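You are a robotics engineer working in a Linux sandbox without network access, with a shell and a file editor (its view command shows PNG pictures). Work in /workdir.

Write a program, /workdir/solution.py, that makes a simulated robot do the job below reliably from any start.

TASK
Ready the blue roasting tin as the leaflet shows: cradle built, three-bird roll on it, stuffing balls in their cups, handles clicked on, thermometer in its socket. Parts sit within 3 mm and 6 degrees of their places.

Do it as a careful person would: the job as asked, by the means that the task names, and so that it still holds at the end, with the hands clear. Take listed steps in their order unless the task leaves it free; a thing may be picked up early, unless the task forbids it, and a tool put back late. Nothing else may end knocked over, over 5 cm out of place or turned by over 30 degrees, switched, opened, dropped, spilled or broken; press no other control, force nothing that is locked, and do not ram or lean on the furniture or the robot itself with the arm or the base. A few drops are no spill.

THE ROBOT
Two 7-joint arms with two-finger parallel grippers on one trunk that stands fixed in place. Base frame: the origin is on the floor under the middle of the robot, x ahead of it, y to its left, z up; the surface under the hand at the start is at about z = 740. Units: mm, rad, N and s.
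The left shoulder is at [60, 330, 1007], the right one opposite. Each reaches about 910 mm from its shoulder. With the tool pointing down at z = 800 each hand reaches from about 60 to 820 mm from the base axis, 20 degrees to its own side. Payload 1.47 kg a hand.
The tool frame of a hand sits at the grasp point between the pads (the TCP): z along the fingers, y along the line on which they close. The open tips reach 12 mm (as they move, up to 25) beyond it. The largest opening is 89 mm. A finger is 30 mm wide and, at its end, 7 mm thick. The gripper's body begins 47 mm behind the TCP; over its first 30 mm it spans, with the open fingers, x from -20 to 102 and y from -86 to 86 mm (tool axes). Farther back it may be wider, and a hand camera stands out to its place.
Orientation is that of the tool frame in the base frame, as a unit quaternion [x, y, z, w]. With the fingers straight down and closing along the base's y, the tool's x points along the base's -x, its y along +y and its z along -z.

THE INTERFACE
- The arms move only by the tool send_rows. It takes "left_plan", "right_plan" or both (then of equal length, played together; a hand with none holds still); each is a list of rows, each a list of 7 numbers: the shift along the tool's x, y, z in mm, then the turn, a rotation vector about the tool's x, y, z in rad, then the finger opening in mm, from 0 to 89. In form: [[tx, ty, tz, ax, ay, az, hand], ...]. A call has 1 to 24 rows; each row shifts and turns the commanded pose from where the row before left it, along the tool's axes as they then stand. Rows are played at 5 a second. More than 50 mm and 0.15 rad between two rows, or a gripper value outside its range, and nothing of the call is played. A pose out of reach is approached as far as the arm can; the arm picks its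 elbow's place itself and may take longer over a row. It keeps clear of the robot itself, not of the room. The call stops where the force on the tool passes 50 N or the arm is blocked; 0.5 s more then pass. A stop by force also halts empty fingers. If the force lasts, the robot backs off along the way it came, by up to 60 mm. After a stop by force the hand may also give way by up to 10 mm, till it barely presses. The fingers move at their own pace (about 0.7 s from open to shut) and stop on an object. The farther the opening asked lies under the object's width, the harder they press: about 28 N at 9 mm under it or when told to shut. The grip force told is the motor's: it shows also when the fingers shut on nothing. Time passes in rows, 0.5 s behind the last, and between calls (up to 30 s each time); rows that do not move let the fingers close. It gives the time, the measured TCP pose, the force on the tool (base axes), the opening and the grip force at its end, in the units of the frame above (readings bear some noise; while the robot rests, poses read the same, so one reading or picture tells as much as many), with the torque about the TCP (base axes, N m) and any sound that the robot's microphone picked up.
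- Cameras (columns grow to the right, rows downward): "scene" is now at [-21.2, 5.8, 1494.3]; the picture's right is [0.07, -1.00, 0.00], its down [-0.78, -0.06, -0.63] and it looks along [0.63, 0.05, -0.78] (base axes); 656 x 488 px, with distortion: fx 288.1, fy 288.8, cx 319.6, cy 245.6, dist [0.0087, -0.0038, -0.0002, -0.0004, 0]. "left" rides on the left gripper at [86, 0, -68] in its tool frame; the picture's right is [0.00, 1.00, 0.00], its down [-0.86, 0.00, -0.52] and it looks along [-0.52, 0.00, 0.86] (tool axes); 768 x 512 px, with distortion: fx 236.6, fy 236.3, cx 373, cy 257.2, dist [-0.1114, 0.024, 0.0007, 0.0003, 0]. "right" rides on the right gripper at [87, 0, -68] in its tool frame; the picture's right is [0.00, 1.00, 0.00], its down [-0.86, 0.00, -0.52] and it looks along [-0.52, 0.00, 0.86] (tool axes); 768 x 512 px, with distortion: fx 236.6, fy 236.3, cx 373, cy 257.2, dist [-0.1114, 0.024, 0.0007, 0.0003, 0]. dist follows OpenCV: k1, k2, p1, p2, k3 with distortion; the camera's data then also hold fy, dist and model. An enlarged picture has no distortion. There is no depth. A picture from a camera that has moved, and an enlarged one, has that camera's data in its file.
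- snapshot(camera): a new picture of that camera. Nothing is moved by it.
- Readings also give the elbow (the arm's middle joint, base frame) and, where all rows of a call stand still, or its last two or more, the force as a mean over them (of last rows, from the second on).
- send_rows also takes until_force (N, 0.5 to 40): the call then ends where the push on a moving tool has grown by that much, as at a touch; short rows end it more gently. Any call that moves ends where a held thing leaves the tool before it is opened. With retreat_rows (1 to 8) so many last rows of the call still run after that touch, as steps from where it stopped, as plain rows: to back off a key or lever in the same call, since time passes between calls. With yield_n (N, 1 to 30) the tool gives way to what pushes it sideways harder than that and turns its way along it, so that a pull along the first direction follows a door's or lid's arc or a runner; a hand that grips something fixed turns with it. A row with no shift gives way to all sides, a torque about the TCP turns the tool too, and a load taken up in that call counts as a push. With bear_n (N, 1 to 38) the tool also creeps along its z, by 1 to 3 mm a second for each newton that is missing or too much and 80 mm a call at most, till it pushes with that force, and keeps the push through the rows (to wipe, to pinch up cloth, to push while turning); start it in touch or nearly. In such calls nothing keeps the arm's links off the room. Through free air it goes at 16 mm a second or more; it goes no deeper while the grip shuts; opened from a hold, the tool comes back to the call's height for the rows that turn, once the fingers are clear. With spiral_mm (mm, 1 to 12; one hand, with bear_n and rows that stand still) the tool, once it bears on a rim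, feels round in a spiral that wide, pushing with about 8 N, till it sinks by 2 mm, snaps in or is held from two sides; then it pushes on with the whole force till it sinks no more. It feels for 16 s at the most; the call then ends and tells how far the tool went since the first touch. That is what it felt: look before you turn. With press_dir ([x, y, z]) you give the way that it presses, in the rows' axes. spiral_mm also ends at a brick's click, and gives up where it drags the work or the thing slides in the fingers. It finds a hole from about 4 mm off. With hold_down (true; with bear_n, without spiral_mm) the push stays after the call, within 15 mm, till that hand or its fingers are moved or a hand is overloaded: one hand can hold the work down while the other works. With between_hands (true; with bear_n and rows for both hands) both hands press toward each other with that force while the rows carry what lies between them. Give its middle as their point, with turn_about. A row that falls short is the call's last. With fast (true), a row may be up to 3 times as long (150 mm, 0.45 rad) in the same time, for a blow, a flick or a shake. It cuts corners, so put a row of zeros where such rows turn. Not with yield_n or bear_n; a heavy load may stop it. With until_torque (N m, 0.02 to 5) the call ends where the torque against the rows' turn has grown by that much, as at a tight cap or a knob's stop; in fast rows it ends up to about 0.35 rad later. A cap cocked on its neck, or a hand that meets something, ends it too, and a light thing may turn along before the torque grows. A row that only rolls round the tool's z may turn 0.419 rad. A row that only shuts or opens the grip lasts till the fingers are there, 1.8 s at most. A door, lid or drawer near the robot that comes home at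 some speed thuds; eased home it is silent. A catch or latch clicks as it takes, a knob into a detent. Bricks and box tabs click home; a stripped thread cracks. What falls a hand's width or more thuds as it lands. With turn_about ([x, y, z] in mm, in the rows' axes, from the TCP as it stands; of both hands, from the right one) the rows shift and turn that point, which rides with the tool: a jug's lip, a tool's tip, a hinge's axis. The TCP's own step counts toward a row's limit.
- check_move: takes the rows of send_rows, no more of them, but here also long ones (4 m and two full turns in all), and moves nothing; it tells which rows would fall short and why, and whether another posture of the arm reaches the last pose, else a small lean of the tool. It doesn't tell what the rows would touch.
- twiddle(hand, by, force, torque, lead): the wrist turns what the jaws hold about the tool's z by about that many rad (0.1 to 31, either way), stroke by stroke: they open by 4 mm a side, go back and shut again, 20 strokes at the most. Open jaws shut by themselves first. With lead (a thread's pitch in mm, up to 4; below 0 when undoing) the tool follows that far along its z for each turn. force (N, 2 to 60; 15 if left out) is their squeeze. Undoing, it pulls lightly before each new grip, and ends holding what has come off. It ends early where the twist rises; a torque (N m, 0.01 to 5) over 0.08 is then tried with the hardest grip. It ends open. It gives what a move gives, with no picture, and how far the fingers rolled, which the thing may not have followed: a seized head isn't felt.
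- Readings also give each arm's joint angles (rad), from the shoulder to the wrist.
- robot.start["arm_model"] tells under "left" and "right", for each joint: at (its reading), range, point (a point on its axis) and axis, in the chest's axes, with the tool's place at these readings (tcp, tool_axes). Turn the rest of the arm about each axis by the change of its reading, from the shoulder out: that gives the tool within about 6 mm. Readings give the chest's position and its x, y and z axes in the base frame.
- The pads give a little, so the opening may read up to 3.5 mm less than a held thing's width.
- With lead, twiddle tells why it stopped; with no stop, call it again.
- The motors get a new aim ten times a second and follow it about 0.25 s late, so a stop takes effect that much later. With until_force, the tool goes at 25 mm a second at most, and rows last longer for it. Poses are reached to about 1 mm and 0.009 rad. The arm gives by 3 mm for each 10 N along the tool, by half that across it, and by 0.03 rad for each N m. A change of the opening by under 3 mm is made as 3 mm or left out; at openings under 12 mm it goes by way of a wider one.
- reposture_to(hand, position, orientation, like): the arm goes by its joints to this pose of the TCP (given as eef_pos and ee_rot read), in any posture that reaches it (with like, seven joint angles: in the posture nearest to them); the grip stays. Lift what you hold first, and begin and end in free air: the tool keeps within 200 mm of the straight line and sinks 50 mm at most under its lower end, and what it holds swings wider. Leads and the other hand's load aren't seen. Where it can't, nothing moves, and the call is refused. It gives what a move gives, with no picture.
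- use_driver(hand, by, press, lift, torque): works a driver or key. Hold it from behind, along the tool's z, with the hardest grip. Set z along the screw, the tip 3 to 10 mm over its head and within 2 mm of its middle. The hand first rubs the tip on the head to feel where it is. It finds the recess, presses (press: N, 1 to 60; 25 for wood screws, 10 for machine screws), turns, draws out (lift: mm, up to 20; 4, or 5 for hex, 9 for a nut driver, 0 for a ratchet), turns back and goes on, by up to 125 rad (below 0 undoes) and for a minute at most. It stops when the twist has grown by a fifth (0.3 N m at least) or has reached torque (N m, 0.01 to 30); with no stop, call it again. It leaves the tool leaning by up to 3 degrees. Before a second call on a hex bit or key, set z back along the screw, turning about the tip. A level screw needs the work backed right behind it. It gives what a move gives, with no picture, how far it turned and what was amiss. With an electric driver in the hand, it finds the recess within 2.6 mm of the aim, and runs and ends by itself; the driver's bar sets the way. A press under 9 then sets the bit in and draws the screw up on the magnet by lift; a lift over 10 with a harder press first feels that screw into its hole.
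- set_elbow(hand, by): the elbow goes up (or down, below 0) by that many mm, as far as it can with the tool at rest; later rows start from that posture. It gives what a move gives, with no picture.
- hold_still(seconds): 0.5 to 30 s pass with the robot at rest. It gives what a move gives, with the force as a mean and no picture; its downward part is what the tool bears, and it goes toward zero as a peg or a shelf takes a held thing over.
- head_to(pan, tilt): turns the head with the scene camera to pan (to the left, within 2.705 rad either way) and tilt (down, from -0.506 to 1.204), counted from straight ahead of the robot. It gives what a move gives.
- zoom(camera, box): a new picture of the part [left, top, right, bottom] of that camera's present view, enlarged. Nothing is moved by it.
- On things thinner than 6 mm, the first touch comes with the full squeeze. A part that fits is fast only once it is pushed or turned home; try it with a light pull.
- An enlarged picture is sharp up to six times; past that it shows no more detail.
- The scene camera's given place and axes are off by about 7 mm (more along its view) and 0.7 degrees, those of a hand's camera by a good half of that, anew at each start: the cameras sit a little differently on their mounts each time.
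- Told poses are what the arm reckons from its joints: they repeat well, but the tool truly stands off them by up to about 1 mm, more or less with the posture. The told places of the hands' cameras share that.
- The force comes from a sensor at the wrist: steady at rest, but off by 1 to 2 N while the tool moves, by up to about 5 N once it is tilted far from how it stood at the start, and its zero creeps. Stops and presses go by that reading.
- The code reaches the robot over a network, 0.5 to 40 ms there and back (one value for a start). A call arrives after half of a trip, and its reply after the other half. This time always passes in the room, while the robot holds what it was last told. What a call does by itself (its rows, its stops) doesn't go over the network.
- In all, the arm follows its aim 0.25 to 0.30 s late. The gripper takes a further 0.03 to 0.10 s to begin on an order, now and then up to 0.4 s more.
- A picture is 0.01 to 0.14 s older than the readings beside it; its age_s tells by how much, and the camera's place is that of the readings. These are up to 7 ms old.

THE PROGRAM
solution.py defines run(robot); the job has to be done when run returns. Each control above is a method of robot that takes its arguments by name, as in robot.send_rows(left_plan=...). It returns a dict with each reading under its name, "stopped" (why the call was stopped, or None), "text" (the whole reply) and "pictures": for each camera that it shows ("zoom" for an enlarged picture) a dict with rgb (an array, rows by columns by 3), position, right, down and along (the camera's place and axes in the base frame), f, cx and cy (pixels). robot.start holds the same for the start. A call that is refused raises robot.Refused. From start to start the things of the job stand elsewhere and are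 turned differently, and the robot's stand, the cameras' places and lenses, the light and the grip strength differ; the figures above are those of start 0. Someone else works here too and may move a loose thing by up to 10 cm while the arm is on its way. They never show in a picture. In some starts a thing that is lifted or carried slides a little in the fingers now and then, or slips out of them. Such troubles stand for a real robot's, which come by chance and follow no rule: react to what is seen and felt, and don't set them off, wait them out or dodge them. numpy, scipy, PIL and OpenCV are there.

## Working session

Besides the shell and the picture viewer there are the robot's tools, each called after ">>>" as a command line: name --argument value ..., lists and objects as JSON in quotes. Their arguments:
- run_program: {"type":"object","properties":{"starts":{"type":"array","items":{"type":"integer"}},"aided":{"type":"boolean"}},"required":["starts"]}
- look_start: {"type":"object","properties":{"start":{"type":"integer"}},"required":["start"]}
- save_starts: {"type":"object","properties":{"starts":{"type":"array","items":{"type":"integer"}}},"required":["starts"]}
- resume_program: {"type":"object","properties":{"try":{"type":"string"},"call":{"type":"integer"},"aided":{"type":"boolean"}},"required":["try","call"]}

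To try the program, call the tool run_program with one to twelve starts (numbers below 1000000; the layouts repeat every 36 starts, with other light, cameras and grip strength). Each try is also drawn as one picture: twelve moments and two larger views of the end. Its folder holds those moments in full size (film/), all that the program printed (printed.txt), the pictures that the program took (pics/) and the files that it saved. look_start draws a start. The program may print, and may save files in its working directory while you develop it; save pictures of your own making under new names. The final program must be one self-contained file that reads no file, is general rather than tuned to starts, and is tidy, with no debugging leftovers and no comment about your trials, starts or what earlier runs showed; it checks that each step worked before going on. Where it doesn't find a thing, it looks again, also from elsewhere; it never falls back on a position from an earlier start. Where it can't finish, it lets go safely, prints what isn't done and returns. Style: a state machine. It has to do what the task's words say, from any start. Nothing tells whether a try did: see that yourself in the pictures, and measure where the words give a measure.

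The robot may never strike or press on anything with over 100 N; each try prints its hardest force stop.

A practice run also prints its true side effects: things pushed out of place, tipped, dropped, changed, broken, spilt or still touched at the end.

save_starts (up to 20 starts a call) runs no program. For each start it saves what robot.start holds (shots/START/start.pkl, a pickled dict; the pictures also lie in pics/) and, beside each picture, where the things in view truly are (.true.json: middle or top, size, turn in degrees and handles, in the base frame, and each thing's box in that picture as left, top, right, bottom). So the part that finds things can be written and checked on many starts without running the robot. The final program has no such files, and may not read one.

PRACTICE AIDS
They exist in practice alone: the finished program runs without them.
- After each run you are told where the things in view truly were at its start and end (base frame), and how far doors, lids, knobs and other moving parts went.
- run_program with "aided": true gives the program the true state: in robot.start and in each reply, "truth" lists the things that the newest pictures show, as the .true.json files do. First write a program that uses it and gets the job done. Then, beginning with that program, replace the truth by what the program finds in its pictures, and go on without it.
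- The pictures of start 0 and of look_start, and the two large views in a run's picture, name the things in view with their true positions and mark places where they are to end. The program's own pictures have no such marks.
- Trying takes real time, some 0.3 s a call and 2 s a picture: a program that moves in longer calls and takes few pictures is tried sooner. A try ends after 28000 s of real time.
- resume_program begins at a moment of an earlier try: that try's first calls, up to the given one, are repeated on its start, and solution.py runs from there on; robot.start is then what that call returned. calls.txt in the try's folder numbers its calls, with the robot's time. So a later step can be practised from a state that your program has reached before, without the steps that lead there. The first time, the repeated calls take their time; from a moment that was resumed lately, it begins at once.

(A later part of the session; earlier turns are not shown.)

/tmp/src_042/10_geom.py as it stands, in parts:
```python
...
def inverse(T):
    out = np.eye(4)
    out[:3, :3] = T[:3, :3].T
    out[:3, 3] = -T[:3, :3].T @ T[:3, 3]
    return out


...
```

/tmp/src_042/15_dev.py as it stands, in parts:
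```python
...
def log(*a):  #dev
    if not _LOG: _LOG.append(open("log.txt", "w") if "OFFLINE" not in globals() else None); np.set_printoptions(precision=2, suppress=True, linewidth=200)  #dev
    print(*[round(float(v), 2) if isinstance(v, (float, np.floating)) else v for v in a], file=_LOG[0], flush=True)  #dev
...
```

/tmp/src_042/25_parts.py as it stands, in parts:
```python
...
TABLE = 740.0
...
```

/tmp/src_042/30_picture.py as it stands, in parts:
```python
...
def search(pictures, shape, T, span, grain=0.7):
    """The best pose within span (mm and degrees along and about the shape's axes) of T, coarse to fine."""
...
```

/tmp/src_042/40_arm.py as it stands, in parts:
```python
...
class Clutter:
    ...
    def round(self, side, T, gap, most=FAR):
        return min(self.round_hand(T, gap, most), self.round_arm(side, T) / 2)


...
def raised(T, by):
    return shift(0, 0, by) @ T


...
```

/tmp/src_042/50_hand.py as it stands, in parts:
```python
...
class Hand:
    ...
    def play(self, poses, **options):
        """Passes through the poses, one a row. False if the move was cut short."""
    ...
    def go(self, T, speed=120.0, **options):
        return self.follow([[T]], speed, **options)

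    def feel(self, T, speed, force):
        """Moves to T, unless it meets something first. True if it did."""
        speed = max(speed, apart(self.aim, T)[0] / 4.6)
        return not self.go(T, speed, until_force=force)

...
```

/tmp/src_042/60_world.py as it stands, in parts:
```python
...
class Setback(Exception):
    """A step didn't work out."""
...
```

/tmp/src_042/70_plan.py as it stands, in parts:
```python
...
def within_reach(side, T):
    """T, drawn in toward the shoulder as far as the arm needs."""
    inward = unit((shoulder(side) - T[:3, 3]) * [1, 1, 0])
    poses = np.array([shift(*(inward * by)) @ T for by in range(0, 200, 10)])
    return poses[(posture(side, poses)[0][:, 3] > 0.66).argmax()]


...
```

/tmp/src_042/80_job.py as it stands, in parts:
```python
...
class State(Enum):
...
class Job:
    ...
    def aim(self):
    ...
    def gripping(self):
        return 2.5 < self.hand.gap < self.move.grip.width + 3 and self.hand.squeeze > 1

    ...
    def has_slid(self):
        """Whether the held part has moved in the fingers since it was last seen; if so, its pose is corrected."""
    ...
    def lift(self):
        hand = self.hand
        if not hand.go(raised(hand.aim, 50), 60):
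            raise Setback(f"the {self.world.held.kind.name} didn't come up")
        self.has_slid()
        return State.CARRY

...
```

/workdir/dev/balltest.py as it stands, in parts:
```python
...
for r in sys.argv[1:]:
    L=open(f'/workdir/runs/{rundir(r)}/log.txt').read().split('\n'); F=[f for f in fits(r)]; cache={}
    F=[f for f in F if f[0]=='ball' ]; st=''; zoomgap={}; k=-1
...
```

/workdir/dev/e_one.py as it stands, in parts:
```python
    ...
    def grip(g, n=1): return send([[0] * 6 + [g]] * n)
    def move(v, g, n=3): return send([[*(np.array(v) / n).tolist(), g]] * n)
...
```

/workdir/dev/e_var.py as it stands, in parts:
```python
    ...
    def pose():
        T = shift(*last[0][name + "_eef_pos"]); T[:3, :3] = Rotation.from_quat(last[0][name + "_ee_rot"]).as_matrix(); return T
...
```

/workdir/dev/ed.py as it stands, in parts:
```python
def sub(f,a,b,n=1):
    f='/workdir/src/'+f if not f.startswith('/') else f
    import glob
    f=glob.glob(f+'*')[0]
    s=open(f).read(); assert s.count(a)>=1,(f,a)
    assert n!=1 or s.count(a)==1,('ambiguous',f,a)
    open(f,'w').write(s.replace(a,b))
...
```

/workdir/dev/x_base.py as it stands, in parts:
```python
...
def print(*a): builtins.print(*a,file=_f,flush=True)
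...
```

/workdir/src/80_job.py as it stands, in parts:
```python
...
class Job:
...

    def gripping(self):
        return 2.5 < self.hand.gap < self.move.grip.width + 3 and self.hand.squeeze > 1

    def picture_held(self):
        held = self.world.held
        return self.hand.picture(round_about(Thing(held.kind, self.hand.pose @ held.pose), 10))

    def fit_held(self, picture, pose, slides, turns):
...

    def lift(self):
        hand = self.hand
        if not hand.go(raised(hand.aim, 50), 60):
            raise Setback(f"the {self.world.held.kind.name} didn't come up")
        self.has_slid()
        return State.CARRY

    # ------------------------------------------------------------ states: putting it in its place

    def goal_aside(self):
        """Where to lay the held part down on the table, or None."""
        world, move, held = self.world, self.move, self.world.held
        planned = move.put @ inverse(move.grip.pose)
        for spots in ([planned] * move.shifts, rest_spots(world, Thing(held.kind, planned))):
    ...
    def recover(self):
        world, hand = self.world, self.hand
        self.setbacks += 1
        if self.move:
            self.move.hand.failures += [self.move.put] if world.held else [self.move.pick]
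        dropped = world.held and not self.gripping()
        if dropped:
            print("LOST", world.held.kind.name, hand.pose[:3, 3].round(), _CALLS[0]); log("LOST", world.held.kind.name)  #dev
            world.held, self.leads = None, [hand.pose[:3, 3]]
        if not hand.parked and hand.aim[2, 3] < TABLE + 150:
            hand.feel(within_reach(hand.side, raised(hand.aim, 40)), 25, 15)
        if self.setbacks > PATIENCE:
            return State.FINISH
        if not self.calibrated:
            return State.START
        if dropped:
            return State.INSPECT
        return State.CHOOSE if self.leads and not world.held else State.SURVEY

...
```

```bash
cd /workdir && cat src/50_hand.py src/27_kinds.py
```

```text
# ---------------------------------------------------------------- cameras and hands

class Camera:
    """Takes enlarged pictures; mount corrects the camera's told pose."""

    def __init__(self, robot, name):
        self.robot, self.name = robot, name
        self.lens = robot.start["pictures"][name]
        self.mount = np.eye(4)

    def picture(self, pose, points):
        """A picture that holds the points, with the camera at pose.

        The place told with a picture stands a little off the arm's readings, so the one derived from these is kept."""
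        size = np.array(self.lens["rgb"].shape[1::-1])
        local = carry(inverse(pose @ self.mount), points)
        plane = (local[:, :2] / np.maximum(local[:, 2:], 10)).clip(-1.6, 1.6)
        square = (plane ** 2).sum(1, keepdims=True).clip(0, 2.5)
        k1, k2 = self.lens.get("dist", (0, 0))[:2]
        pixels = self.lens["f"] * plane * (1 + k1 * square + k2 * square ** 2) + [self.lens["cx"], self.lens["cy"]]
        low, high = pixels.min(0).clip(0, size), pixels.max(0).clip(0, size)
        half = size * np.clip(((high - low) / size).max(), 1 / 6, 0.98) / 2
        middle = ((low + high) / 2).clip(half, size - half)
        box = [int(v) for v in np.r_[middle - half, middle + half]]
        data = self.robot.zoom(camera=self.name, box=box)["pictures"]["zoom"]
        picture = Picture(dict(data, position=pose[:3, 3]), self.mount)
        _CALLS[1] += 1; picture.number = _CALLS[1] - 1; _CALLS[0] += 1; log("    zoom", picture.number, box)  #dev
        return picture


def paced(path, speed):
    """One pose a row along the path; fast moves ease in and out."""
    steps = np.array([untwist(inverse(A) @ B) for A, B in zip(path, path[1:])])
    lengths = np.maximum(np.linalg.norm(steps[:, :3], axis=1), 5.5 * np.linalg.norm(steps[:, 3:], axis=1)) + 1e-6
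    marks = np.r_[0, np.cumsum(lengths)]
    pace = np.ones(int(np.ceil(marks[-1] * 5 / speed)))
    if speed > 60 and marks[-1] > 8:
        pace = np.r_[0.25, 0.6, pace[1:], 0.6, 0.25]
    poses = []
    for mark in np.cumsum(pace) / pace.sum() * marks[-1]:
        k = min(np.searchsorted(marks, mark), len(steps)) - 1
        poses.append(path[k] @ twist(steps[k] * (mark - marks[k]) / lengths[k]))
    return poses


class Hand:
    """One arm with its gripper and camera. aim is the commanded pose, pose the measured one.

    rest is out of the head's view of the table. The arm gets there by its joints from gate, where the upper arm stands
    upright, which keeps the elbow off the wall. failures are poses at which something went wrong. tip is where the fingers truly stand in the
    told tool frame, and bias is how far off this arm reckons the tin."""

    def __init__(self, robot, name):
        self.robot, self.name = robot, name
        self.side = 1 if name == "left" else -1
        self.camera, self.tip = Camera(robot, name), np.eye(4)
        self.note(robot.start)
        self.aim, self.opening = self.pose, min(self.gap, 89.0)
        self.parked, self.failures, self.bias = False, [], np.eye(4)
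        self.camera_on_tool = inverse(self.pose) @ camera_pose(self.camera.lens)
        self.rest = tool_pose(parking_place(self.side), 0)
        self.gate = tool_pose((520, 200 * self.side, 1100), 0)

    def note(self, reply):
        def read(key):
            return np.array(reply[f"{self.name}_{key}"], float)

        told = shift(*read("eef_pos"))
        told[:3, :3] = Rotation.from_quat(read("ee_rot")).as_matrix()
        self.pose = told @ self.tip
        self.force, self.torque, self.joints = read("ft_force"), read("wrist_torque"), read("joint angles")
        self.gap, self.squeeze, self.elbow = float(read("finger_gap")), float(read("gripper_force")), read("elbow")
        self.stopped = reply["stopped"]
        self.snapped = any(line.startswith("heard") and "snap" in line for line in reply["text"].splitlines())
        log_reply(self, reply)  #dev

    def move_tip(self, by):
        self.tip, self.pose, self.aim = self.tip @ by, self.pose @ by, self.aim @ by
        self.camera_on_tool = inverse(by) @ self.camera_on_tool

    def play(self, poses, **options):
        """Passes through the poses, one a row. False if the move was cut short."""
        for first in range(0, len(poses), 24):
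            path = [self.aim, *poses[first:first + 24]]
            steps = [untwist(inverse(A) @ B) for A, B in zip(path, path[1:])]
            told = (untwist(self.tip @ twist(step) @ inverse(self.tip)) for step in steps)
            rows = [[*step[:3].tolist(), *np.radians(step[3:]).tolist(), float(self.opening)] for step in told]
            log("play", len(rows), options)  #dev
            self.aim = path[-1]  #dev
            self.note(self.robot.send_rows(**{self.name + "_plan": rows}, **options))
            self.aim = path[-1]
            if self.stopped:
                passed = (A @ twist(step * share) for A, step in zip(path, steps) for share in np.linspace(0, 1, 21))
                self.aim = min(passed, key=lambda T: sum(apart(T, self.pose)))
            if self.stopped or "until_force" not in options:
                self.track()
            if self.stopped:
                return False
        return True

    def track(self):
        """Rows are relative, so aim can drift from what the arm is really told: this keeps it near the measured pose."""
        error = untwist(inverse(self.aim) @ self.pose).reshape(2, 3)
        excess = (np.linalg.norm(error, axis=1, keepdims=True) - [[1.0], [0.55]]).clip(0)
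        self.aim = self.aim @ twist((unit(error) * excess).ravel())

    def follow(self, legs, speed=200.0, **options):
        """Moves along the legs (lists of poses) at up to speed, in mm/s."""
        poses = [self.aim]
        for leg in legs:
            poses += paced([poses[-1], *leg], speed)
        return self.play(poses[1:] + poses[-1:] * (not options), **options)

    def go(self, T, speed=120.0, **options):
        return self.follow([[T]], speed, **options)

    def feel(self, T, speed, force):
        """Moves to T, unless it meets something first. True if it did."""
        speed = max(speed, apart(self.aim, T)[0] / 4.6)
        return not self.go(T, speed, until_force=force)

    def press(self, force):
        """Pushes straight down in short steps till something snaps or the force is reached, and eases off again.

        The arm gives outward as it pushes, so the aim is drawn in to match. True if something snapped."""
        aim, start, free, snapped = self.aim, self.pose[:3, 3], self.force, False
        outward = unit((start - shoulder(self.side))[:2])
        for _ in range(16):
            if snapped or self.force[2] - free[2] > force:
                break
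            aside = 0.3 * (self.force - free)[:2] - 0.5 * (self.pose[:3, 3] - start)[:2] - 0.75 * outward
            self.play([shift(*aside, -2.5) @ self.aim], until_force=40)
            snapped = self.snapped
        self.follow([[raised(aim, self.pose[2, 3] - start[2])]], 30, until_force=40)
        return snapped

    def settle(self, T, within=0.25):
        """Goes to T and corrects what the arm falls short by sideways."""
        self.go(T, 60)
        for _ in range(4):
            error = T[:2, 3] - self.pose[:2, 3]
            if np.linalg.norm(error) > within:
                self.go(shift(*0.8 * error) @ self.aim)

    def open_to(self, opening):
        self.opening = float(np.clip(opening, 0, 89))
        self.play([self.aim])

    def pinch(self, opening, squeeze):
        """Shuts the fingers on something soft, a little farther each time, till they hold it with that squeeze."""
        for _ in range(5):
            self.open_to(opening)
            for _ in range(4):
                gap = self.gap
                self.play([self.aim])
                if abs(self.gap - gap) < 0.6:
                    break
            if self.squeeze > squeeze:
                break
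            self.open_to(opening + 3.5)
            opening -= 1.1

    def swing_to(self, T):
        """Goes to T by the joints, into the elbow-up posture."""
        try:
            self.note(self.robot.reposture_to(hand=self.name, position=(T @ inverse(self.tip))[:3, 3].tolist(),
                                              orientation=Rotation.from_matrix(T[:3, :3]).as_quat().tolist(),
                                              like=posture(self.side, T)[0].tolist()))
        except self.robot.Refused as refusal:
            log("REFUSED", refusal)  #dev
            return False
        self.aim = self.pose if self.stopped else T
        return not self.stopped

    def picture(self, points):
        """A picture of the points. It also tells where the tool stood, and the fingers as solids."""
        picture = self.camera.picture(self.pose @ self.camera_on_tool, points)
        picture.tool = picture.told @ inverse(self.camera_on_tool)
        fingers = Shape(mesh=100.0)
        for (low, high), k in itertools.product(finger_boxes(self.gap), (1, -1)):
            fingers.box(low * [1, k, 1], high * [1, k, 1])
        picture.screens = picture.fingers = list(fingers.solids_at(picture.tool))
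        return picture


def fingertips(gap):
    """How far the fingertips reach beyond the tool's origin at an opening."""
    return np.sqrt(55 ** 2 - (gap / 2 - 9) ** 2) - 30


@dataclass(eq=False)
class Grip:
    """A pose of the tool in a thing's frame, and how wide the thing is there. A rough grip only serves to shift it.

    The fingers go deeper by sink unless they touch the floor first, as their rounded ends would squeeze a thin thing out."""

    pose: np.ndarray
    width: float
    cost: float = 0.0
    rough: bool = False
    sink: float = 0.0


@dataclass(eq=False)
class Kind:
    """A sort of thing.

    rests: the ways it lies on a floor at z = 0, under the sign by which it is then first noticed.
    period: the turn on the floor after which it looks the same. proof: the least support that counts as seen.
    twins: moves that leave it the same. The fingers come wider than a grip's width by margin, shut under it by bite and let
    go by slack. squeeze: the light grip force that food is held with. squashed: how it looks in the fingers, if they change it.
    sidestep leads from one close look at it to the next (tool axes). tumbles: more ways it may lie after a fall."""

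    name: str
    shape: Shape
    rests: dict
    period: float
    colour: str = ""
    proof: float = 0.4
    count: int = 1
    twins: list = ()
    grips: list = ()
    margin: float = 10.0
    bite: float = 10.0
    slack: float = 10.0
    squeeze: float = None
    squashed: "Kind" = None
    spin_axis: int = None
    sidestep: tuple = (0, 45, 0)
    tumbles: list = ()

    def locate(self, pictures, T, span, grain=0.7):
        span = np.array(span, float)
        if self is BALL:
            return locate_ball(pictures, T, span)
        if self.spin_axis is not None:
            span[3 + self.spin_axis] = 0
        return locate(pictures, self.shape, T, span, grain)


@dataclass(eq=False)
class Thing:
    kind: Kind
    pose: np.ndarray

    @property
    def skin(self):
        return carry(self.pose, self.kind.shape.skin)

    @property
    def solids(self):
        return self.kind.shape.solids_at(self.pose)


def grips(width, depth, pitches=(0,), rolls=(0,), offsets=(0,), at=np.eye(4), cost=0.0, rough=False, sink=0.0):
    """Grips from above that close along y, the fingertips depth beyond the point at."""
    return [Grip(at @ turn(X, 180) @ turn(Y, pitch) @ turn(X, roll) @ shift(offset, 0, depth - fingertips(width)),
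                 width, cost + 0.03 * abs(offset) + 0.01 * abs(roll), rough, sink)
            for pitch, roll, offset in itertools.product(pitches, rolls, offsets)]


def spins(axis, angles, flips=(np.eye(4),)):
    return [turn(axis, angle) @ flip for angle in angles for flip in flips]


FINGERS, IN_STAND = fingers_shape(), shift(0, 0, 68)
POST_GRIPS = [grip for y, (pitch, offset, depth) in itertools.product((52.3, -52.3), (
    (0, 0, 4), (25, 0, 8), (-25, 0, 8), (45, 15, 3), (-45, -15, 3), (55, 15, 2.6), (-55, -15, 2.6), (80, 8, 1.5), (-80, -8, 1.5)))
              for grip in grips(11, depth, (pitch,), offsets=(offset,), at=shift(0, y, 58), rough=True)]
ROOM = Kind("table", room_shape(), {}, 360)
LEAFLET = Kind("leaflet", leaflet_shape(), {}, 360)
TIN = Kind("tin", tin_shape(), {"blue": [np.eye(4)]}, 180, "blue", 0.3)
TRAY = Kind("tray", tray_shape(), {"white": [np.eye(4)]}, 90, "white")
STAND = Kind("stand", stand_shape(), {"brown": [np.eye(4)]}, 0, "brown", 0.5)
FRAME = Kind("frame", frame_shape(), {"rack": [shift(0, 0, 8)]}, 180, proof=0.36, count=2, twins=HALF_TURNS,
             grips=grips(6, 0, (0, 8, 16, -8, -16), at=flat(0, 0, 19, 90)) + POST_GRIPS, margin=14, slack=14,
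             tumbles=[shift(0, 0, z) @ turn(Y, tilt) for z, tilt in ((1, 0), (3, 25), (3, 50), (3, 70), (3.5, 90), (22, 104))])
ROD = Kind("rod", rod_shape(), {"rack": [shift(0, 0, 19.5)], "lines": [shift(0, 0, 6)]}, 180, proof=0.28, count=5,
           twins=spins(X, range(-30, 31, 5), HALF_TURNS),
           grips=grips(6.5, 7, (0, 10, -10), sink=1.5) + grips(6.5, 4.5, (0, 10, -10, 20, -20), cost=2.0, sink=3)
           + grips(6.5, 4.5, (0, 15, -15), offsets=(20, -20, 40, -40, 60, -60), rough=True, sink=3)
           + grips(6.5, 2, (10, -10), offsets=(0, 40, -40), cost=3.0, rough=True, sink=3),
           margin=9, slack=9, spin_axis=0, tumbles=[shift(0, 0, z) @ turn(Y, tilt) for z, tilt in ((40, 0), (28, 12), (28, -12))])
ROLL = Kind("roll", roll_shape(), {"meat": [shift(0, 0, 28.3)]}, 180, "meat", 0.3,
            twins=spins(X, range(-20, 21, 5), HALF_TURNS), grips=grips(55.5, 8, (0, 10, -10, 20, -20)),
            margin=15, bite=10.5, slack=8, squeeze=4.3, spin_axis=0, tumbles=[shift(0, 0, 60)],
            squashed=Kind("squashed roll", squashed_roll_shape(), {}, 180, proof=0.3, spin_axis=0))
BALL = Kind("ball", Sphere(15.5), {"crust": [shift(0, 0, 15.3)]}, 0, "crust", 0.45, count=8,
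            twins=spins(Z, range(0, 360, 15)),
            grips=grips(31, 5, (0, 4, 7, 10, 16, 23, 30, -10), (0, 8, -8), (0, 4, -4))
            + grips(31, 3.5, (0, 4, 7, 10, 20), (15, -15, 21, -21), (0, 4), cost=0.5) + grips(31, 5, (38, 45), rough=True),
            margin=11, bite=2.6, slack=6, squeeze=2.3, sidestep=(-70, 0, 0), tumbles=[shift(0, 0, 50)])
HANDLE = Kind("handle", handle_shape(), {"red": [shift(0, 0, 7.5)]}, 180, "red", count=2, twins=HALF_TURNS,
              grips=grips(18, 0, (0, 10, -10, 20, -20))
              + grips(18, 0, (0, 20, -20), (10, -10), rough=True, sink=3)
              + grips(18, 0, (0, 20, -20, 35, -35), offsets=(40, -40), cost=1.0, rough=True), slack=5,
              tumbles=[shift(0, 0, 9) @ turn(X, 90), shift(0, 0, 45), shift(0, 0, 25) @ turn(Y, 15), shift(0, 0, 25) @ turn(Y, -15)])
THERMOMETER = Kind("thermometer", thermometer_shape(),
                   {"corners": [shift(0, 0, 19.4) @ turn(Y, 90), shift(0, 0, 20.5) @ turn(Y, 74.7)]}, 360, proof=0.28,
                   twins=spins(Z, range(0, 360, 10)),
                   grips=grips(39, 6, (0, 10, 20, 30))
                   + grips(39, 7, (-22, -30, -38, -45, -52), offsets=(0, 6), cost=0.5)
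                   + grips(39, 7, (36, 42, 48), offsets=(0, -6, 6), cost=0.5)
                   + grips(39, 5, (60, -60, 75, -75, 90, -90, 105, -105, 120, -120), rough=True)
                   + grips(13, -7, (0, 20, -20), at=turn(X, 90), rough=True)
                   + [grip for z in (-24, -36) for grip in grips(8, 5, (0, 15, -15, 30, -30, 45, -45), (0, 12, -12),
                                                                 at=shift(0, 0, z) @ turn(Y, 90), cost=1.0, rough=True)],
                   margin=11, slack=5, spin_axis=2,
                   tumbles=[IN_STAND, shift(0, 0, 6.7) @ turn(Y, 180), shift(0, 0, 25) @ turn(Y, 125)])
PARTS = FRAME, ROD, ROLL, BALL, HANDLE, THERMOMETER


class Rack:
    """The rack in which all the parts of a kind lie side by side: its own kind, their kind as one row, their slots."""

    def __init__(self, kind, shape, slots):
        self.kind, row = Kind("rack", shape, {}, 180), Shape()
        self.slots = [slot @ kind.rests["rack"][0] for slot in slots]
        for slot in self.slots:
            row.add(kind.shape, slot)
        self.row = Kind(kind.name + "s", row, {"rack": [np.eye(4)]}, 180, proof=kind.proof)


RACKS = {FRAME: Rack(FRAME, rack_shape((45, 50), (17, 31), 21), [shift(x) for x in (-24, 24)]),
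         ROD: Rack(ROD, rack_shape((70, 77), (55, 65), 24), [shift(0, y) for y in range(-64, 65, 32)])}


@dataclass(eq=False)
class Place:
    """Where a part belongs in the tin's frame; part is what sits there.

    Where the fingers have no room farther down, the part is let go of drop mm higher. It goes in from entry mm above that."""

    kind: Kind
    pose: np.ndarray
    entry: float
    drop: float = 0.0
    part: Thing = None


def leaflet_steps():
    """The places of all parts, in the leaflet's order. Places in one list may be filled in any order."""
    rods = [Place(ROD, shift(0, y, TIN_FLOOR + z), 14) for y, z in NOTCHES]
    return [[Place(FRAME, shift(x, 0, TIN_FLOOR), 20) for x in (SLOT_X, -SLOT_X)],
            rods[:1], rods[1:3], rods[3:],
            [Place(ROLL, shift(0, 0, TIN_FLOOR + 59.4), 3)],
            [Place(BALL, shift(x, y, TIN_FLOOR + 15.3), 3) for x, y in CUPS],
            [Place(HANDLE, flat(x, 0, TIN_FLOOR + 75.2 + 7.5, 90), 6, 6) for x in (SLOT_X, -SLOT_X)],
            [Place(THERMOMETER, shift(SOCKET_X, 0, TIN_FLOOR + 63), 14, 18)]]
```

```bash
cd /workdir && grep -H "SETBACK" runs/0[34]*/log.txt | sed 's/runs\///; s/\/log.txt//' | awk -F'SETBACK' '{print $2}' | sort | uniq -c | sort -rn; echo; grep -H -B3 -A6 "didn't come up" runs/0[34]*/log.txt | sed 's/runs\///; s/\/log.txt//' | cut -c1-220 | head -80; cat src/15_dev.py | sed -n 1,47p
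```

```text
     10  the ball doesn't sit right
      6  the thermometer can't be brought to its place
      6  the ball can't be brought to its place
      5  the rod doesn't sit right
      5  the handle can't be brought to its place
      4  the thermometer doesn't sit right
      4  the rod didn't come up
      4  a rod is not in sight
      3  there is no clear way for the arm
      3  the roll didn't come up
      3  the fingers missed the rod
      3  the ball isn't where it was
      3  the arm was stopped on its way
      2  the roll has slipped out of the fingers
      2  the roll doesn't sit right
      2  the handle isn't where it was
      2  the fingers met something on their way down
      2  a roll is not in sight
      1  the frame doesn't go down into its place
      1  the fingers missed the thermometer
      1  the ball has slipped out of the fingers
      1  the ball didn't come up

030_start10-== LIFT
030_start10-play 6 {}
030_start10-    l t 565.6 [636.39 383.89 817.55] e [ 5.47 -3.48 18.23  0.13 -0.21 -0.01] F [ 0.2  0.2 -0.6] M [0.   0.05 0.01] gap 0.0 22.6 q [0.038 0.599 -0.037 1.656 -0.333 1.002 -1.688] stopped in row 4 (left hand): t
030_start10:SETBACK the rod didn't come up
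030_start10-== RECOVER
030_start10-checkpoint 36 call 312
030_start10-LOST rod
030_start10-play 9 {'until_force': 15}
030_start10-    l t 568.0 [635.39 384.19 857.65] e [ 0.58  0.96 -0.25  0.07 -0.11  0.  ] F [-0.1 -0.1 -0.8] M [ 0.04  0.   -0.02] gap 0.0 22.1 q [0.035 0.539 -0.030 1.630 -0.323 1.087 -1.714]  
030_start10-== INSPECT
--
030_start10-== LIFT
030_start10-play 6 {}
030_start10-    l t 696.0 [611.59 315.04 815.34] e [ 5.57  1.79 20.89  0.05 -0.21  0.19] F [ 0.1 -0.5 -1. ] M [ 0.03  0.06 -0.03] gap 0.0 22.4 q [0.091 0.583 -0.178 1.676 0.363 1.096 1.030] stopped in row 3 (left hand): 
030_start10:SETBACK the rod didn't come up
030_start10-== RECOVER
030_start10-checkpoint 42 call 369
030_start10-LOST rod
030_start10-play 9 {'until_force': 15}
030_start10-    l t 698.4 [611.79 315.24 856.04] e [-0.02 -0.02 -0.52 -0.04 -0.28  0.2 ] F [ 0.  -0.3 -1. ] M [ 0.02  0.03 -0.02] gap 0.0 22.6 q [0.093 0.525 -0.187 1.642 0.342 1.183 1.058]  
030_start10-== INSPECT
--
040_start16-== LIFT
040_start16-play 6 {}
040_start16-    l t 636.7 [779.69 482.99 825.41] e [-0.41 -0.34  0.24  0.01  0.21 -0.02] F [ 0.7  0.  -0.8] M [ 0.    0.09 -0.01] gap 0.0 22.8 q [-0.162 0.995 -0.103 0.995 0.138 0.986 1.333] stopped in row 6 (left hand):
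040_start16:SETBACK the rod didn't come up
040_start16-== RECOVER
040_start16-checkpoint 36 call 324
040_start16-LOST rod
040_start16-play 9 {'until_force': 15}
040_start16-    l t 639.0 [780.09 483.09 866.01] e [-0.33  0.25 -0.77  0.01  0.21 -0.02] F [ 0.8  0.1 -1. ] M [-0.01  0.11 -0.01] gap 0.0 22.9 q [-0.164 0.958 -0.108 0.941 0.134 1.075 1.340]  
040_start16-== INSPECT
--
042_start14-== LIFT
042_start14-play 6 {}
042_start14-    r t 514.7 [ 679.8  -239.82  830.88] e [-0.49  0.33  4.5   0.56  0.13 -0.2 ] F [ 0.4  0.7 -4.1] M [-0.11  0.07 -0.01] gap 43.5 3.4 q [0.049 0.681 0.133 1.477 -0.112 1.002 -1.365] stopped in row 6 (right ha
042_start14:SETBACK the roll didn't come up
042_start14-== RECOVER
042_start14-checkpoint 35 call 298
042_start14-play 9 {'until_force': 15}
042_start14-    r t 517.9 [ 678.8  -240.12  869.08] e [-0.83 -0.67  1.8   0.51  0.12 -0.18] F [0.5 0.6 0.4] M [-0.09  0.06  0.  ] gap 42.3 0.0 q [0.044 0.632 0.140 1.443 -0.105 1.086 -1.370]  
042_start14-== SURVEY
042_start14-play 12 {}
--
042_start14-== LIFT
042_start14-play 6 {}
042_start14-    r t 612.6 [ 712.   -241.32  828.89] e [-0.08 -0.28  3.14 -0.02 -0.06 -0.04] F [ 0.3  0.6 -4. ] M [-0.11  0.03  0.01] gap 45.3 3.3 q [-0.026 0.785 0.162 1.321 0.061 1.028 -1.520] stopped in row 6 (right ha
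042_start14:SETBACK the roll didn't come up
042_start14-== RECOVER
042_start14-checkpoint 44 call 360
042_start14-play 9 {'until_force': 15}
042_start14-    r t 615.0 [ 711.5  -241.62  870.99] e [ 0.48 -0.78 -1.94 -0.02 -0.06 -0.04] F [0.2 0.5 0. ] M [-0.08  0.    0.  ] gap 44.1 0.0 q [-0.030 0.737 0.168 1.281 0.059 1.115 -1.510]  
042_start14-== SURVEY
042_start14-play 12 {}
--
042_start6-== LIFT
042_start6-play 6 {}
042_start6-    l t 526.4 [790.2  390.12 824.98] e [-0.16  0.3   0.9   0.22 -0.05  0.1 ] F [0.8 0.2 0.4] M [-0.04  0.11  0.  ] gap 0.0 22.2 q [0.003 1.121 -0.220 0.752 0.218 1.201 1.452] stopped in row 5 (left hand): the 
042_start6:SETBACK the rod didn't come up
042_start6-== RECOVER
042_start6-checkpoint 32 call 297
042_start6-LOST rod
042_start6-play 9 {'until_force': 15}
042_start6-    l t 528.8 [790.6  390.42 865.08] e [ 0.12  0.81 -0.16  0.22 -0.05  0.1 ] F [ 0.9  0.3 -0.4] M [-0.06  0.13 -0.01] gap 0.0 23.1 q [-0.009 1.117 -0.220 0.642 0.211 1.312 1.463]  
042_start6-== INSPECT
--
042_start6-== LIFT
042_start6-play 6 {}
042_start6-    r t 692.8 [ 700.72 -185.98  837.97] e [-0.07 -0.13 -0.67 -0.09  0.24 -0.2 ] F [ 0.4 -0.5  0.5] M [0.09 0.06 0.01] gap 44.9 0.0 q [0.108 0.784 0.175 1.288 -0.155 1.084 -1.250] stopped in row 6 (right hand):
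042_start6:SETBACK the roll didn't come up
042_start6-== RECOVER
042_start6-checkpoint 43 call 375
042_start6-LOST roll
042_start6-play 9 {'until_force': 15}
042_start6-    r t 695.2 [ 700.52 -185.78  878.17] e [ 0.12 -0.34 -0.87 -0.09  0.24 -0.2 ] F [ 0.4 -0.7  0.1] M [0.12 0.07 0.  ] gap 44.9 0.1 q [0.108 0.742 0.182 1.241 -0.148 1.171 -1.255]  
042_start6-== INSPECT
--
042_start6-== LIFT
042_start6-play 6 {}
042_start6-    r t 808.5 [ 583.83 -178.82  828.03] e [0.39 0.05 1.42 0.15 0.24 0.1 ] F [0.4 0.  0.1] M [0.01 0.05 0.01] gap 28.8 1.6 q [0.162 0.401 0.084 1.951 0.150 0.759 0.133] stopped in row 5 (right hand): the held t
import pickle, time, json  #dev
_LOG = []; _FITS = []; _CALLS = [0, 0, 0]  #dev
def log(*a):  #dev
    if not _LOG: _LOG.append(open("log.txt", "w") if "OFFLINE" not in globals() else None); np.set_printoptions(precision=2, suppress=True, linewidth=200)  #dev
    print(*[round(float(v), 2) if isinstance(v, (float, np.floating)) else v for v in a], file=_LOG[0], flush=True)  #dev
def log_reply(h, r):  #dev
    _CALLS[0] += hasattr(h, 'aim')  #dev
    extra = [l for l in r["text"].split("\n") if not l.startswith(("left_", "right_", "t:", "chest", "head pan", "left joints al", "right joints al", "stopped in"))]  #dev
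    e = untwist(inverse(h.aim) @ h.pose) if hasattr(h, "aim") else 0  #dev
    log("   ", h.name[0], "t", r["t"], h.pose[:3, 3], "e", e, "F", h.force, "M", h.torque, "gap", h.gap, h.squeeze, "q", "[" + " ".join("%.3f" % a for a in h.joints) + "]", (r["stopped"] or "")[:(300 if "left the" in (r["stopped"] or "") else 90)], " | ".join(extra)[:300])  #dev
def pv(T):  #dev
    return "(%.1f %.1f %.1f yaw %.1f z %.3f %.3f %.3f)" % (*T[:3, 3], yaw_of(T), *T[:3, 2])  #dev
STOP = [99]  #dev
def _plain(o, memo, robot):  #dev
    if id(o) in memo: return ("ref", memo[id(o)])  #dev
    if o is robot: return ("robot",)  #dev
    if type(o).__name__ == "Wrapped": return ("robot",)  #dev
    if isinstance(o, Kind): return ("kind", o.name if o.name != "rack" else [k for k, r in RACKS.items() if r.kind is o][0].name + " rack")  #dev
    if isinstance(o, (Clutter, Picture, Exception)): return ("v", None)  #dev
    if isinstance(o, np.ndarray) and o.dtype == np.uint8: return ("rgb", o.shape)  #dev
    if isinstance(o, (list, tuple)): return (type(o).__name__, [_plain(x, memo, robot) for x in o])  #dev
    if isinstance(o, dict): return ("dict", [(_plain(k, memo, robot), _plain(x, memo, robot)) for k, x in o.items()])  #dev
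    if type(o).__name__ in globals() and hasattr(o, "__dict__") and not isinstance(o, Enum):  #dev
        memo[id(o)] = n = len(memo); return ("obj", type(o).__name__, n, {k: _plain(x, memo, robot) for k, x in o.__dict__.items() if k != "cached"})  #dev
    return ("v", o) if not isinstance(o, Enum) else ("state", o.name)  #dev
def _revive(p, memo, robot):  #dev
    t = p[0]  #dev
    if t == "ref": return memo[p[1]]  #dev
    if t == "robot": return robot  #dev
    if t == "state": return State[p[1]]  #dev
    if t == "kind": return {**{k.name: k for k in globals().values() if isinstance(k, Kind)}, **{k.name + " rack": r.kind for k, r in RACKS.items()}}[p[1]]  #dev
    if t == "rgb": return np.zeros(p[1], np.uint8)  #dev
    if t in ("list", "tuple"): return {"list": list, "tuple": tuple}[t](_revive(x, memo, robot) for x in p[1])  #dev
    if t == "dict": return {_revive(k, memo, robot): _revive(x, memo, robot) for k, x in p[1]}  #dev
    if t == "obj":  #dev
        memo[p[2]] = o = object.__new__(globals()[p[1]])  #dev
        if p[1] == "World": o.cached = (None, None)  #dev
        for k, x in p[3].items(): setattr(o, k, _revive(x, memo, robot))  #dev
        return o  #dev
    return p[1]  #dev
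_STATES = []; _SEARCHES = []  #dev
def checkpoint(job, state):  #dev
    if "OFFLINE" in globals(): return  #dev
    if state.name in ("CHOOSE", "SEAT", "RECOVER", "CARRY", "FINISH", "RELEASE", "INSPECT", "DONE"):  #dev
        log("checkpoint", len(_STATES), "call", _CALLS[0] + _CALLS[2]); _STATES.append((state.name, _CALLS[0] + _CALLS[2], _plain(job, {}, job.robot)))  #dev
        pickle.dump(_STATES[-1], open("state%03d.pkl" % (len(_STATES) - 1), "wb")); pickle.dump(_FITS, open("fits.pkl", "wb"))  #dev
        if state.name == "CHOOSE" and len(job.world.placed) >= STOP[0]: Job.choose = lambda s: State.FINISH  #dev
```

```bash
cd /workdir && python3 - <<'E'
import re,glob,numpy as np
em=[];hb=[]
for f in glob.glob('runs/04[02]_*/log.txt'):
    st=None
    for l in open(f):
        if l.startswith('=='): st=l.split()[1]
        m=re.search(r'gap ([\d.]+) ([\d.-]+) q',l)
        if not m: continue
        g,s=float(m[1]),float(m[2])
        if st in('AIM','CHECK','INSPECT') and g>12: em.append(s)
        if st in('CARRY','SEAT') and 24<g<32: hb.append(s)
em=np.array(em);hb=np.array(hb)
print(len(em),np.unique(em,return_counts=True))
print(len(hb),np.percentile(hb,[0,0.1,1,5,50,95,100]))
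E
grep -n -A14 "t 808.5" runs/042_start6/log.txt | cut -c1-330
```

```text
1848 (array([0. , 0.1, 0.2, 0.3, 1.4, 2.2]), array([850, 881, 113,   2,   1,   1]))
1166 [0.8    1.4495 2.     2.4    3.7    5.4    7.5   ]
1229:    r t 808.5 [ 583.83 -178.82  828.03] e [0.39 0.05 1.42 0.15 0.24 0.1 ] F [0.4 0.  0.1] M [0.01 0.05 0.01] gap 28.8 1.6 q [0.162 0.401 0.084 1.951 0.150 0.759 0.133] stopped in row 5 (right hand): the held thing left the tool; the commanded pose is now the measured one 
1230-SETBACK the ball didn't come up
1231-== RECOVER
1232-checkpoint 54 call 441
1233-play 9 {'until_force': 15}
1234-    r t 810.9 [ 583.23 -178.62  867.73] e [-0.21 -0.32  0.26  0.15  0.11 -0.01] F [ 0.1 -0.6 -0.3] M [0.11 0.02 0.01] gap 28.8 1.5 q [0.161 0.333 0.084 1.922 0.145 0.857 0.147]  
1235-== SURVEY
1236-play 12 {}
1237-    r t 814.0 [ 519.03 -200.42 1100.46] e [-0.97  0.42 -0.46  0.11  0.34  0.23] F [ 0.3 -0.1 -0.2] M [0.03 0.05 0.  ] gap 28.8 1.8 q [0.190 -0.003 0.084 1.663 0.002 1.475 0.278]  
1238-    r t 816.5 [ 260.63 -449.42 1169.87] e [-259.24  249.36  -69.8    -0.11   -0.11    0.23] F [ 0.4 -0.3  0. ] M [0.06 0.05 0.  ] gap 28.8 2.3 q [-0.541 -0.731 0.003 2.063 0.000 1.812 -0.534]  
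1239-    zoom 140 [373, 250, 629, 439]
1240-    zoom 141 [210, 227, 437, 397]
1241-    zoom 142 [77, 206, 284, 360]
1242-    zoom 143 [400, 161, 563, 282]
1243-    zoom 144 [274, 146, 424, 258]
```

```bash
cd /workdir && cat dev/ed.py && python3 - <<'E'
import sys; sys.path.insert(0,'dev')
from ed import *
sub('80', '''    def gripping(self):
        return 2.5 < self.hand.gap < self.move.grip.width + 3 and self.hand.squeeze > 1
''', '''    def gripping(self):
        """Whether the fingers bear on the part. A light squeeze is noisy, so it is read twice before it counts as none."""
        hand = self.hand
        if hand.squeeze < 0.5:
            hand.play([hand.aim])
        return 2.5 < hand.gap < self.move.grip.width + 3 and hand.squeeze >= 0.5
''')
sub('80', '''    def lift(self):
        hand = self.hand
        if not hand.go(raised(hand.aim, 50), 60):
            raise Setback(f"the {self.world.held.kind.name} didn't come up")
        self.has_slid()
        return State.CARRY
''', '''    def lift(self):
        """Lifts the part. One that is caught, or is slipping but still held, is set down again to be taken afresh."""
        hand, held, low = self.hand, self.world.held, self.hand.aim
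        if hand.go(raised(low, 50), 60):
            self.has_slid()
            return State.CARRY
        if not self.gripping():
            raise Setback(f"the {held.kind.name} didn't come up")
        print("put back", held.kind.name); log("PUT BACK")  #dev
        hand.feel(low, 15, 2.5)
        held.pose, self.move.place = inverse(hand.pose) @ self.move.thing.pose, None
        return State.RELEASE
''')
sub('80', '''        dropped = world.held and not self.gripping()
        if dropped:
            print("LOST", world.held.kind.name, hand.pose[:3, 3].round(), _CALLS[0]); log("LOST", world.held.kind.name)  #dev
            world.held, self.leads = None, [hand.pose[:3, 3]]
        if not hand.parked and hand.aim[2, 3] < TABLE + 150:
            hand.feel(within_reach(hand.side, raised(hand.aim, 40)), 25, 15)
''', '''        if not hand.parked and hand.aim[2, 3] < TABLE + 150:
            hand.feel(within_reach(hand.side, raised(hand.aim, 40)), 25, 15)
        dropped = world.held and not self.gripping()
        if dropped:
            print("LOST", world.held.kind.name, hand.pose[:3, 3].round(), _CALLS[0]); log("LOST", world.held.kind.name)  #dev
            world.held, self.leads = None, [hand.pose[:3, 3]]
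''')
E
python3 build.py; cat src/70_plan.py
```

```text
def sub(f,a,b,n=1):
    f='/workdir/src/'+f if not f.startswith('/') else f
    import glob
    f=glob.glob(f+'*')[0]
    s=open(f).read(); assert s.count(a)>=1,(f,a)
    assert n!=1 or s.count(a)==1,('ambiguous',f,a)
    open(f,'w').write(s.replace(a,b))
def block(f,start,end,new):
    import glob
    f=glob.glob('/workdir/src/'+f+'*')[0]
    s=open(f).read(); assert s.count(start)==1,(f,start,s.count(start)); i=s.index(start); j=s.index(end,i+len(start)) if end else len(s)
    open(f,'w').write(s[:i]+new+s[j:])
2474 lines
# ---------------------------------------------------------------- choosing grips and paths

HOVER, LEAST_ROOM = 70.0, 0.6


@dataclass(eq=False)
class Move:
    """One hand takes a thing with the tool at pick, and lets go of it with the tool at put.

    place is None where the thing is only shifted, and grip too where the fingers, open by opening, only drag it."""

    hand: Hand
    thing: Thing
    grip: Grip
    opening: float
    pick: np.ndarray
    put: np.ndarray
    place: Place = None
    shifts: bool = True


def backed(T, by=HOVER):
    return T @ shift(0, 0, -by)


class Options:
    """Tool poses for one end of a move, by grip, site and twin. The room round one is checked once it is a favourite.

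    The fingers open by spread beyond the grip's width, and the tool needs room to rise by lift."""

    def __init__(self, hand, holds, sites, clutter_at, spread, lift=50):
        self.hand, self.holds, self.clutter_at, self.spread, self.lift = hand, holds, clutter_at, spread, lift
        self.poses = poses = sites @ np.array([grip.pose for grip in holds])[:, None, None]
        lean = np.degrees(np.arccos(np.clip(-poses[..., 2, 2], -1, 1)))
        heights = sites[..., 2, 3] - sites[..., 2, 3].min(-1, keepdims=True)
        self.costs = np.where(lean < 62, 0.03 * lean + 0.5 * heights, np.inf)
        for variants in (poses, backed(poses), raised(poses, lift)):
            able = np.isfinite(self.costs)
            self.costs[able] += strain(hand.side, variants[able]) / 3
        for T in hand.failures:
            self.costs += 6 * (np.abs(poses - T).max(-2) @ [25, 25, 25, 1] < 9)
        self.checked = np.zeros(self.costs.shape, bool)

    def best(self):
        return self.costs.reshape(len(self.costs), -1).min(1)

    def favourite(self, k):
        return (k, *np.unravel_index(self.costs[k].argmin(), self.costs.shape[1:]))

    def settled(self, k):
        """Whether the favourite with grip k has been checked before; checks it otherwise."""
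        index = self.favourite(k)
        if self.checked[index]:
            return True
        T, clutter, shut, room = self.poses[index], self.clutter_at(index[1]), self.holds[k].width, 12.0
        wide, risen = shut + self.spread, raised(T, self.lift)
        for pose, gap in ((T, wide), (T, shut), (backed(T, 20), wide), (backed(T), wide), (raised(T, 0.4 * self.lift), shut),
                          (risen, shut)):
            room = clutter.round_hand(pose, gap, room) if room > LEAST_ROOM else room
        for pose in (T, backed(T), risen):
            room = min(room, clutter.round_arm(self.hand.side, pose) / 2) if room > LEAST_ROOM else room
        self.costs[index] += 6 / room - 6 / 12 if room > LEAST_ROOM else np.inf
        self.checked[index] = True
        return False


def best_pair(pairs):
    """Of pairs of Options (picks and puts, one pair a hand, the first preferred) the easiest two poses with the same grip.

    Returns the hand, the grip, the site's number and the two poses; None if there are none."""
    holds = pairs[0][0].holds
    extras = np.add.outer(0.7 * np.arange(len(pairs)), [grip.cost for grip in holds])
    totals = np.array([picks.best() + puts.best() for picks, puts in pairs]) + extras
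    while np.isfinite(totals.min()):
        choice, k = np.unravel_index(totals.argmin(), totals.shape)
        picks, puts = pairs[choice]
        if all(options.settled(k) for options in sorted((puts, picks), key=lambda options: options.costs.size)):
            pick = picks.favourite(k)
            return picks.hand, holds[k], pick[1], picks.poses[pick], puts.poses[puts.favourite(k)]
        totals[choice, k] = picks.costs[k].min() + puts.costs[k].min() + extras[choice, k]
    return None


def plan_move(world, hands, things, goals, rough=False):
    """The easiest way to take one of the things to one of the goal poses, or None."""
    kind = things[0].kind
    holds = [grip for grip in kind.grips if rough or not grip.rough]
    starts = np.array([thing.pose for thing in things])[:, None] @ np.array(kind.twins)
    round_thing = functools.cache(lambda k: world.clutter(things[k]))
    round_goal = world.clutter(things[0] if len(things) == 1 else None)
    found = best_pair([(Options(hand, holds, starts, round_thing, kind.margin),
                        Options(hand, holds, np.array(goals)[None], lambda _: round_goal, kind.slack)) for hand in hands])
    if found is None:
        return None
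    hand, grip, site, pick, put = found
    return Move(hand, things[site], grip, grip.width + kind.margin, pick, put)


def plan_put(world, hand, width, goals):
    """The best of the goal poses for the thing that the hand holds, or None."""
    held, clutter = world.held, world.clutter()
    puts = Options(hand, [Grip(inverse(held.pose), width)], np.array(goals)[None], lambda _: clutter,
                   held.kind.slack)
    while np.isfinite(puts.best()[0]):
        if puts.settled(0):
            return goals[puts.favourite(0)[2]]
    return None


def seats(world, place):
    """All the poses in which a part may be let go of at its place."""
    twins = place.kind.twins
    if place.kind is BALL:
        twins = [raised(T, by) for T in spins(Z, (90, 98, 82), HALF_TURNS) for by in (0, 5, 9)]
    return world.tin.pose @ raised(place.pose, place.drop) @ np.array(twins)


def free_spots(world, without=None):
    """Spots on the free table in front of the robot, the handiest first."""
    xs, ys = np.arange(max(world.bounds()[0][0] + 60, 300), 640, 20), np.arange(-300, 400, 20)
    spots = np.array([spot for spot in itertools.product(xs, ys) if world.floor((*spot, 0)) == TABLE])
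    spots = spots[cKDTree(world.clutter(without).points[:, :2]).query(spots)[0] > 45]
    return spots[np.argsort(np.linalg.norm((spots - [400, 0]) * [1, 1.3], axis=1))]


def rest_spots(world, thing, count=14):
    """Poses in which the thing could be laid down on the free table."""
    kind, low = thing.kind, world.bounds()[0]
    taken = cKDTree(world.clutter(thing).points[:, :2])
    rest, chosen, poses = list(kind.rests.values())[-1][-1], [], []
    for spot in free_spots(world, thing):
        if len(chosen) < count and all(np.linalg.norm(spot - other) > 50 for other in chosen):
            turned = [flat(*spot, TABLE, yaw) @ rest for yaw in np.arange(0, kind.period or 1, 30)]
            turned = [T for T in turned if taken.query(carry(T, kind.shape.skin[::5])[:, :2])[0].min() > 25
                      and carry(T, kind.shape.skin)[:, 0].min() > low[0] + 25]
            chosen, poses = chosen + [spot] * bool(turned), poses + turned
    return poses


def plan_relay(world, hands, things, goals):
    """A move to a spot from which a second move reaches one of the goals."""
    kind = things[0].kind
    stops = [Thing(kind, T) for T in rest_spots(world, things[0])]
    for _ in range(4):
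        onward = plan_move(world, world.hands, stops, goals) if stops else None
        if not onward:
            return None
        move = plan_move(world, hands, things, onward.thing.pose @ np.array(kind.twins), rough=True)
        if move:
            return move
        stops.remove(onward.thing)
    return None


@functools.cache
def hooks():
    """Poses of the shut fingers just behind a low thing: the origin is on the floor, and x points into the thing's side."""
    outline, poses = Shape(1.5), []
    for (low, high), k in itertools.product(finger_boxes(0)[:3], (1, -1)):
        outline.box(low * [1, k, 1], high * [1, k, 1], edges=True)
    for lean, bearing, yaw in itertools.product((5, 16, 27, 36, 44, 51), range(0, 360, 30), range(0, 360, 30)):
        T = tool_pose((0, 0, 0), yaw, lean * turn(Z, bearing)[:2, 0])
        points = carry(T, outline.points)
        points = points[points[:, 2] < points[:, 2].min() + 14]
        front = points[points[:, 0] > points[:, 0].max() - 1.5]
        if front[:, 2].min() < points[:, 2].min() + 3 or np.ptp(points[:, 0]) < 50:
            pose = shift(-3 - points[:, 0].max(), -front[:, 1].mean(), 2.5 - points[:, 2].min()) @ T
            poses.append(Grip(pose, 0, 0.05 * (20 - np.ptp(front[:, 1])) + 0.03 * np.ptp(points[:, 0])))
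    return poses


def pushed(thing, contact, step):
    """Where a thing on the floor goes when a point of it is pushed along by a short step."""
    lever = contact - thing.pose[:3, 3]
    spread = thing.kind.shape.skin.var(0).sum()
    angle = np.degrees(np.cross(lever, step)[2] / (spread + lever[:2] @ lever[:2]))
    return Thing(thing.kind, flat(*contact + step, angle) @ shift(*-contact) @ thing.pose)


def shoves(world, thing):
    """For each place at a handle's sides and ends: its pose, the poses to which it could be pushed, and what each gains."""
    clutter, spot = world.clutter(thing), free_spots(world)[0]
    base = flat(*thing.pose[:2, 3], world.floor(thing.pose[:3, 3]), yaw_of(thing.pose))
    faces = [flat(along, -9, 0, 90) for along in (0, 25, -25, 52, -52)] + [shift(-66)]
    least = min(clutter.gap_to(thing.skin) - 0.5, 4)

    def remoteness(thing):
        return np.linalg.norm(thing.skin[:, :2] - spot, axis=1).mean() - 2 * min(clutter.gap_to(thing.skin), 12)

    for face in (base @ twin @ face for twin in HALF_TURNS for face in faces):
        ends, gains = [], []
        for skew in (0, 20, -20):
            step, moved = 10 * (face @ turn(Z, skew))[:3, 0], thing
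            for count in range(1, 9):
                moved = pushed(moved, face[:3, 3] + (count - 1) * step, step)
                if clutter.gap_to(moved.skin) < least or apart(moved.pose, thing.pose)[1] > 35:
                    break
                gain = remoteness(thing) - remoteness(moved)
                if gain > 4:
                    ends, gains = ends + [shift(*(count + 0.3) * step) @ face], gains + [gain]
        if ends:
            yield face, np.array(ends), np.array(gains)


def plan_drag(world, hands, things):
    """A move that sets the shut fingers against one of the handles and brings it toward free room, or None."""
    choices = [(thing, *shove) for thing in things for shove in shoves(world, thing)]
    for thing, face, ends, gains in sorted(choices, key=lambda choice: -choice[-1].max()):
        clutter = world.clutter(thing)
        pairs = [[Options(hand, hooks(), sites, lambda _: clutter, 0, 0) for sites in (face[None, None], ends[None])]
                 for hand in hands]
        for _, puts in pairs:
            puts.costs -= 0.08 * gains
        found = best_pair(pairs)
        if found:
            hand, _, _, pick, put = found
            if clutter.round(hand.side, (pick + put) / 2, 0) > LEAST_ROOM:
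                return Move(hand, thing, None, 0, pick, put)
    return None


def plan_step(world, hands, things, place):
    """A move straight to the place, or else one that makes such a move possible."""
    goals = seats(world, place)
    move = plan_move(world, hands, things, goals)
    if move:
        move.place, move.shifts = place, False
    move = move or plan_relay(world, hands, things, goals)
    return move or (plan_drag(world, hands, things) if place.kind is HANDLE else None)


def within_reach(side, T):
    """T, drawn in toward the shoulder as far as the arm needs."""
    inward = unit((shoulder(side) - T[:3, 3]) * [1, 1, 0])
    poses = np.array([shift(*(inward * by)) @ T for by in range(0, 200, 10)])
    return poses[(posture(side, poses)[0][:, 3] > 0.66).argmax()]


def detours(side, A, B):
    """Ways from A to B as lists of stops: straight, then over ever higher arches, then round by chance."""
    def lifted(T, height):
        return within_reach(side, raised(T, height - T[2, 3])) if height > T[2, 3] else T

    for height in (0, 850, 875, 900, 930, 970):
        yield [A, lifted(A, height), lifted(B, height), B]
    random = np.random.default_rng(0)
    for k in range(400):
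        stops = []
        for near, far in ((A, B), (B, A)):
            T = (near if random.random() < 0.7 else far).copy()
            T[:3, 3] = near[:3, 3] + (far - near)[:3, 3] * random.uniform(0, 0.5)
            scatter = (30 + k / 3) * random.normal([-0.4, -0.4 * side, 0.8], 0.7)
            scatter[2] = max(scatter[2], min(A[2, 3], B[2, 3]) - T[2, 3])
            stops.append(within_reach(side, shift(*scatter) @ T))
        yield [A, *stops, B]


def plan_path(hand, goal, clutter, load=None):
    """Straight legs from the hand's pose to goal that keep clear, or None. load: points on what the hand holds."""
    def room(T):
        space = clutter.round(hand.side, T, max(hand.opening, hand.gap), 16)
        if load is not None:
            points = carry(T, load)
            space = min(space, clutter.gap_to(points), points[:, 2].min() - TABLE)
        return space

    def passable(path):
        if np.abs(np.diff(posture(hand.side, path)[0], axis=0)).max() > 0.6:
            return False
        if np.isinf(strain(hand.side, path[2:], 0.15)).any():
            return False
        needs = np.min([0.7 * space - 1 + 0.08 * np.linalg.norm(path[:, :3, 3] - T[:3, 3], axis=1)
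                        for T, space in ends], 0)
        return all(room(path[k]) >= min(needs[k], 14) for k in np.random.default_rng(0).permutation(len(path)))

    ends = [(T, room(T)) for T in (hand.aim, goal)]
    for stops in detours(hand.side, hand.aim, goal):
        legs = [sweep(hand.side, A, B) for A, B in zip(stops, stops[1:]) if A is not B]
        if passable(np.concatenate(legs)):
            return legs
    return None


def stretches(legs):
    """The legs, cut up and grouped so that the tool turns only a little in each group: the elbow drifts as it turns."""
    groups = [[]]
    for leg in legs:
        first, *others = np.array_split(leg, int(sum(apart(A, B)[1] for A, B in zip(leg, leg[1:])) / 50) + 1)
        groups[-1].append(first)
        groups += [[piece] for piece in others]
    return groups


def viewpoint(hand, clutter, point, distance, twist_by=0.0):
    """A pose from which the hand's camera sees the point, the camera's side turned by twist_by from outward."""
    outward = unit((point - shoulder(hand.side))[:2])
    yaw = np.degrees(np.arctan2(outward[1], outward[0])) + twist_by
    for farther, lean, slant in itertools.product((0, 40, 90), (0, 15, 30), (26, 13, 0)):
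        T = tool_pose((0, 0, 0), yaw, outward * lean)
        ray = carry(T @ turn(Y, -slant), Z)
        T = shift(*(point - (distance + farther) * ray - carry(T, hand.camera_on_tool[:3, 3]))) @ T
        if strain(hand.side, T) < 3 and clutter.round(hand.side, T, hand.opening) > 18:
            return T
    return None
```

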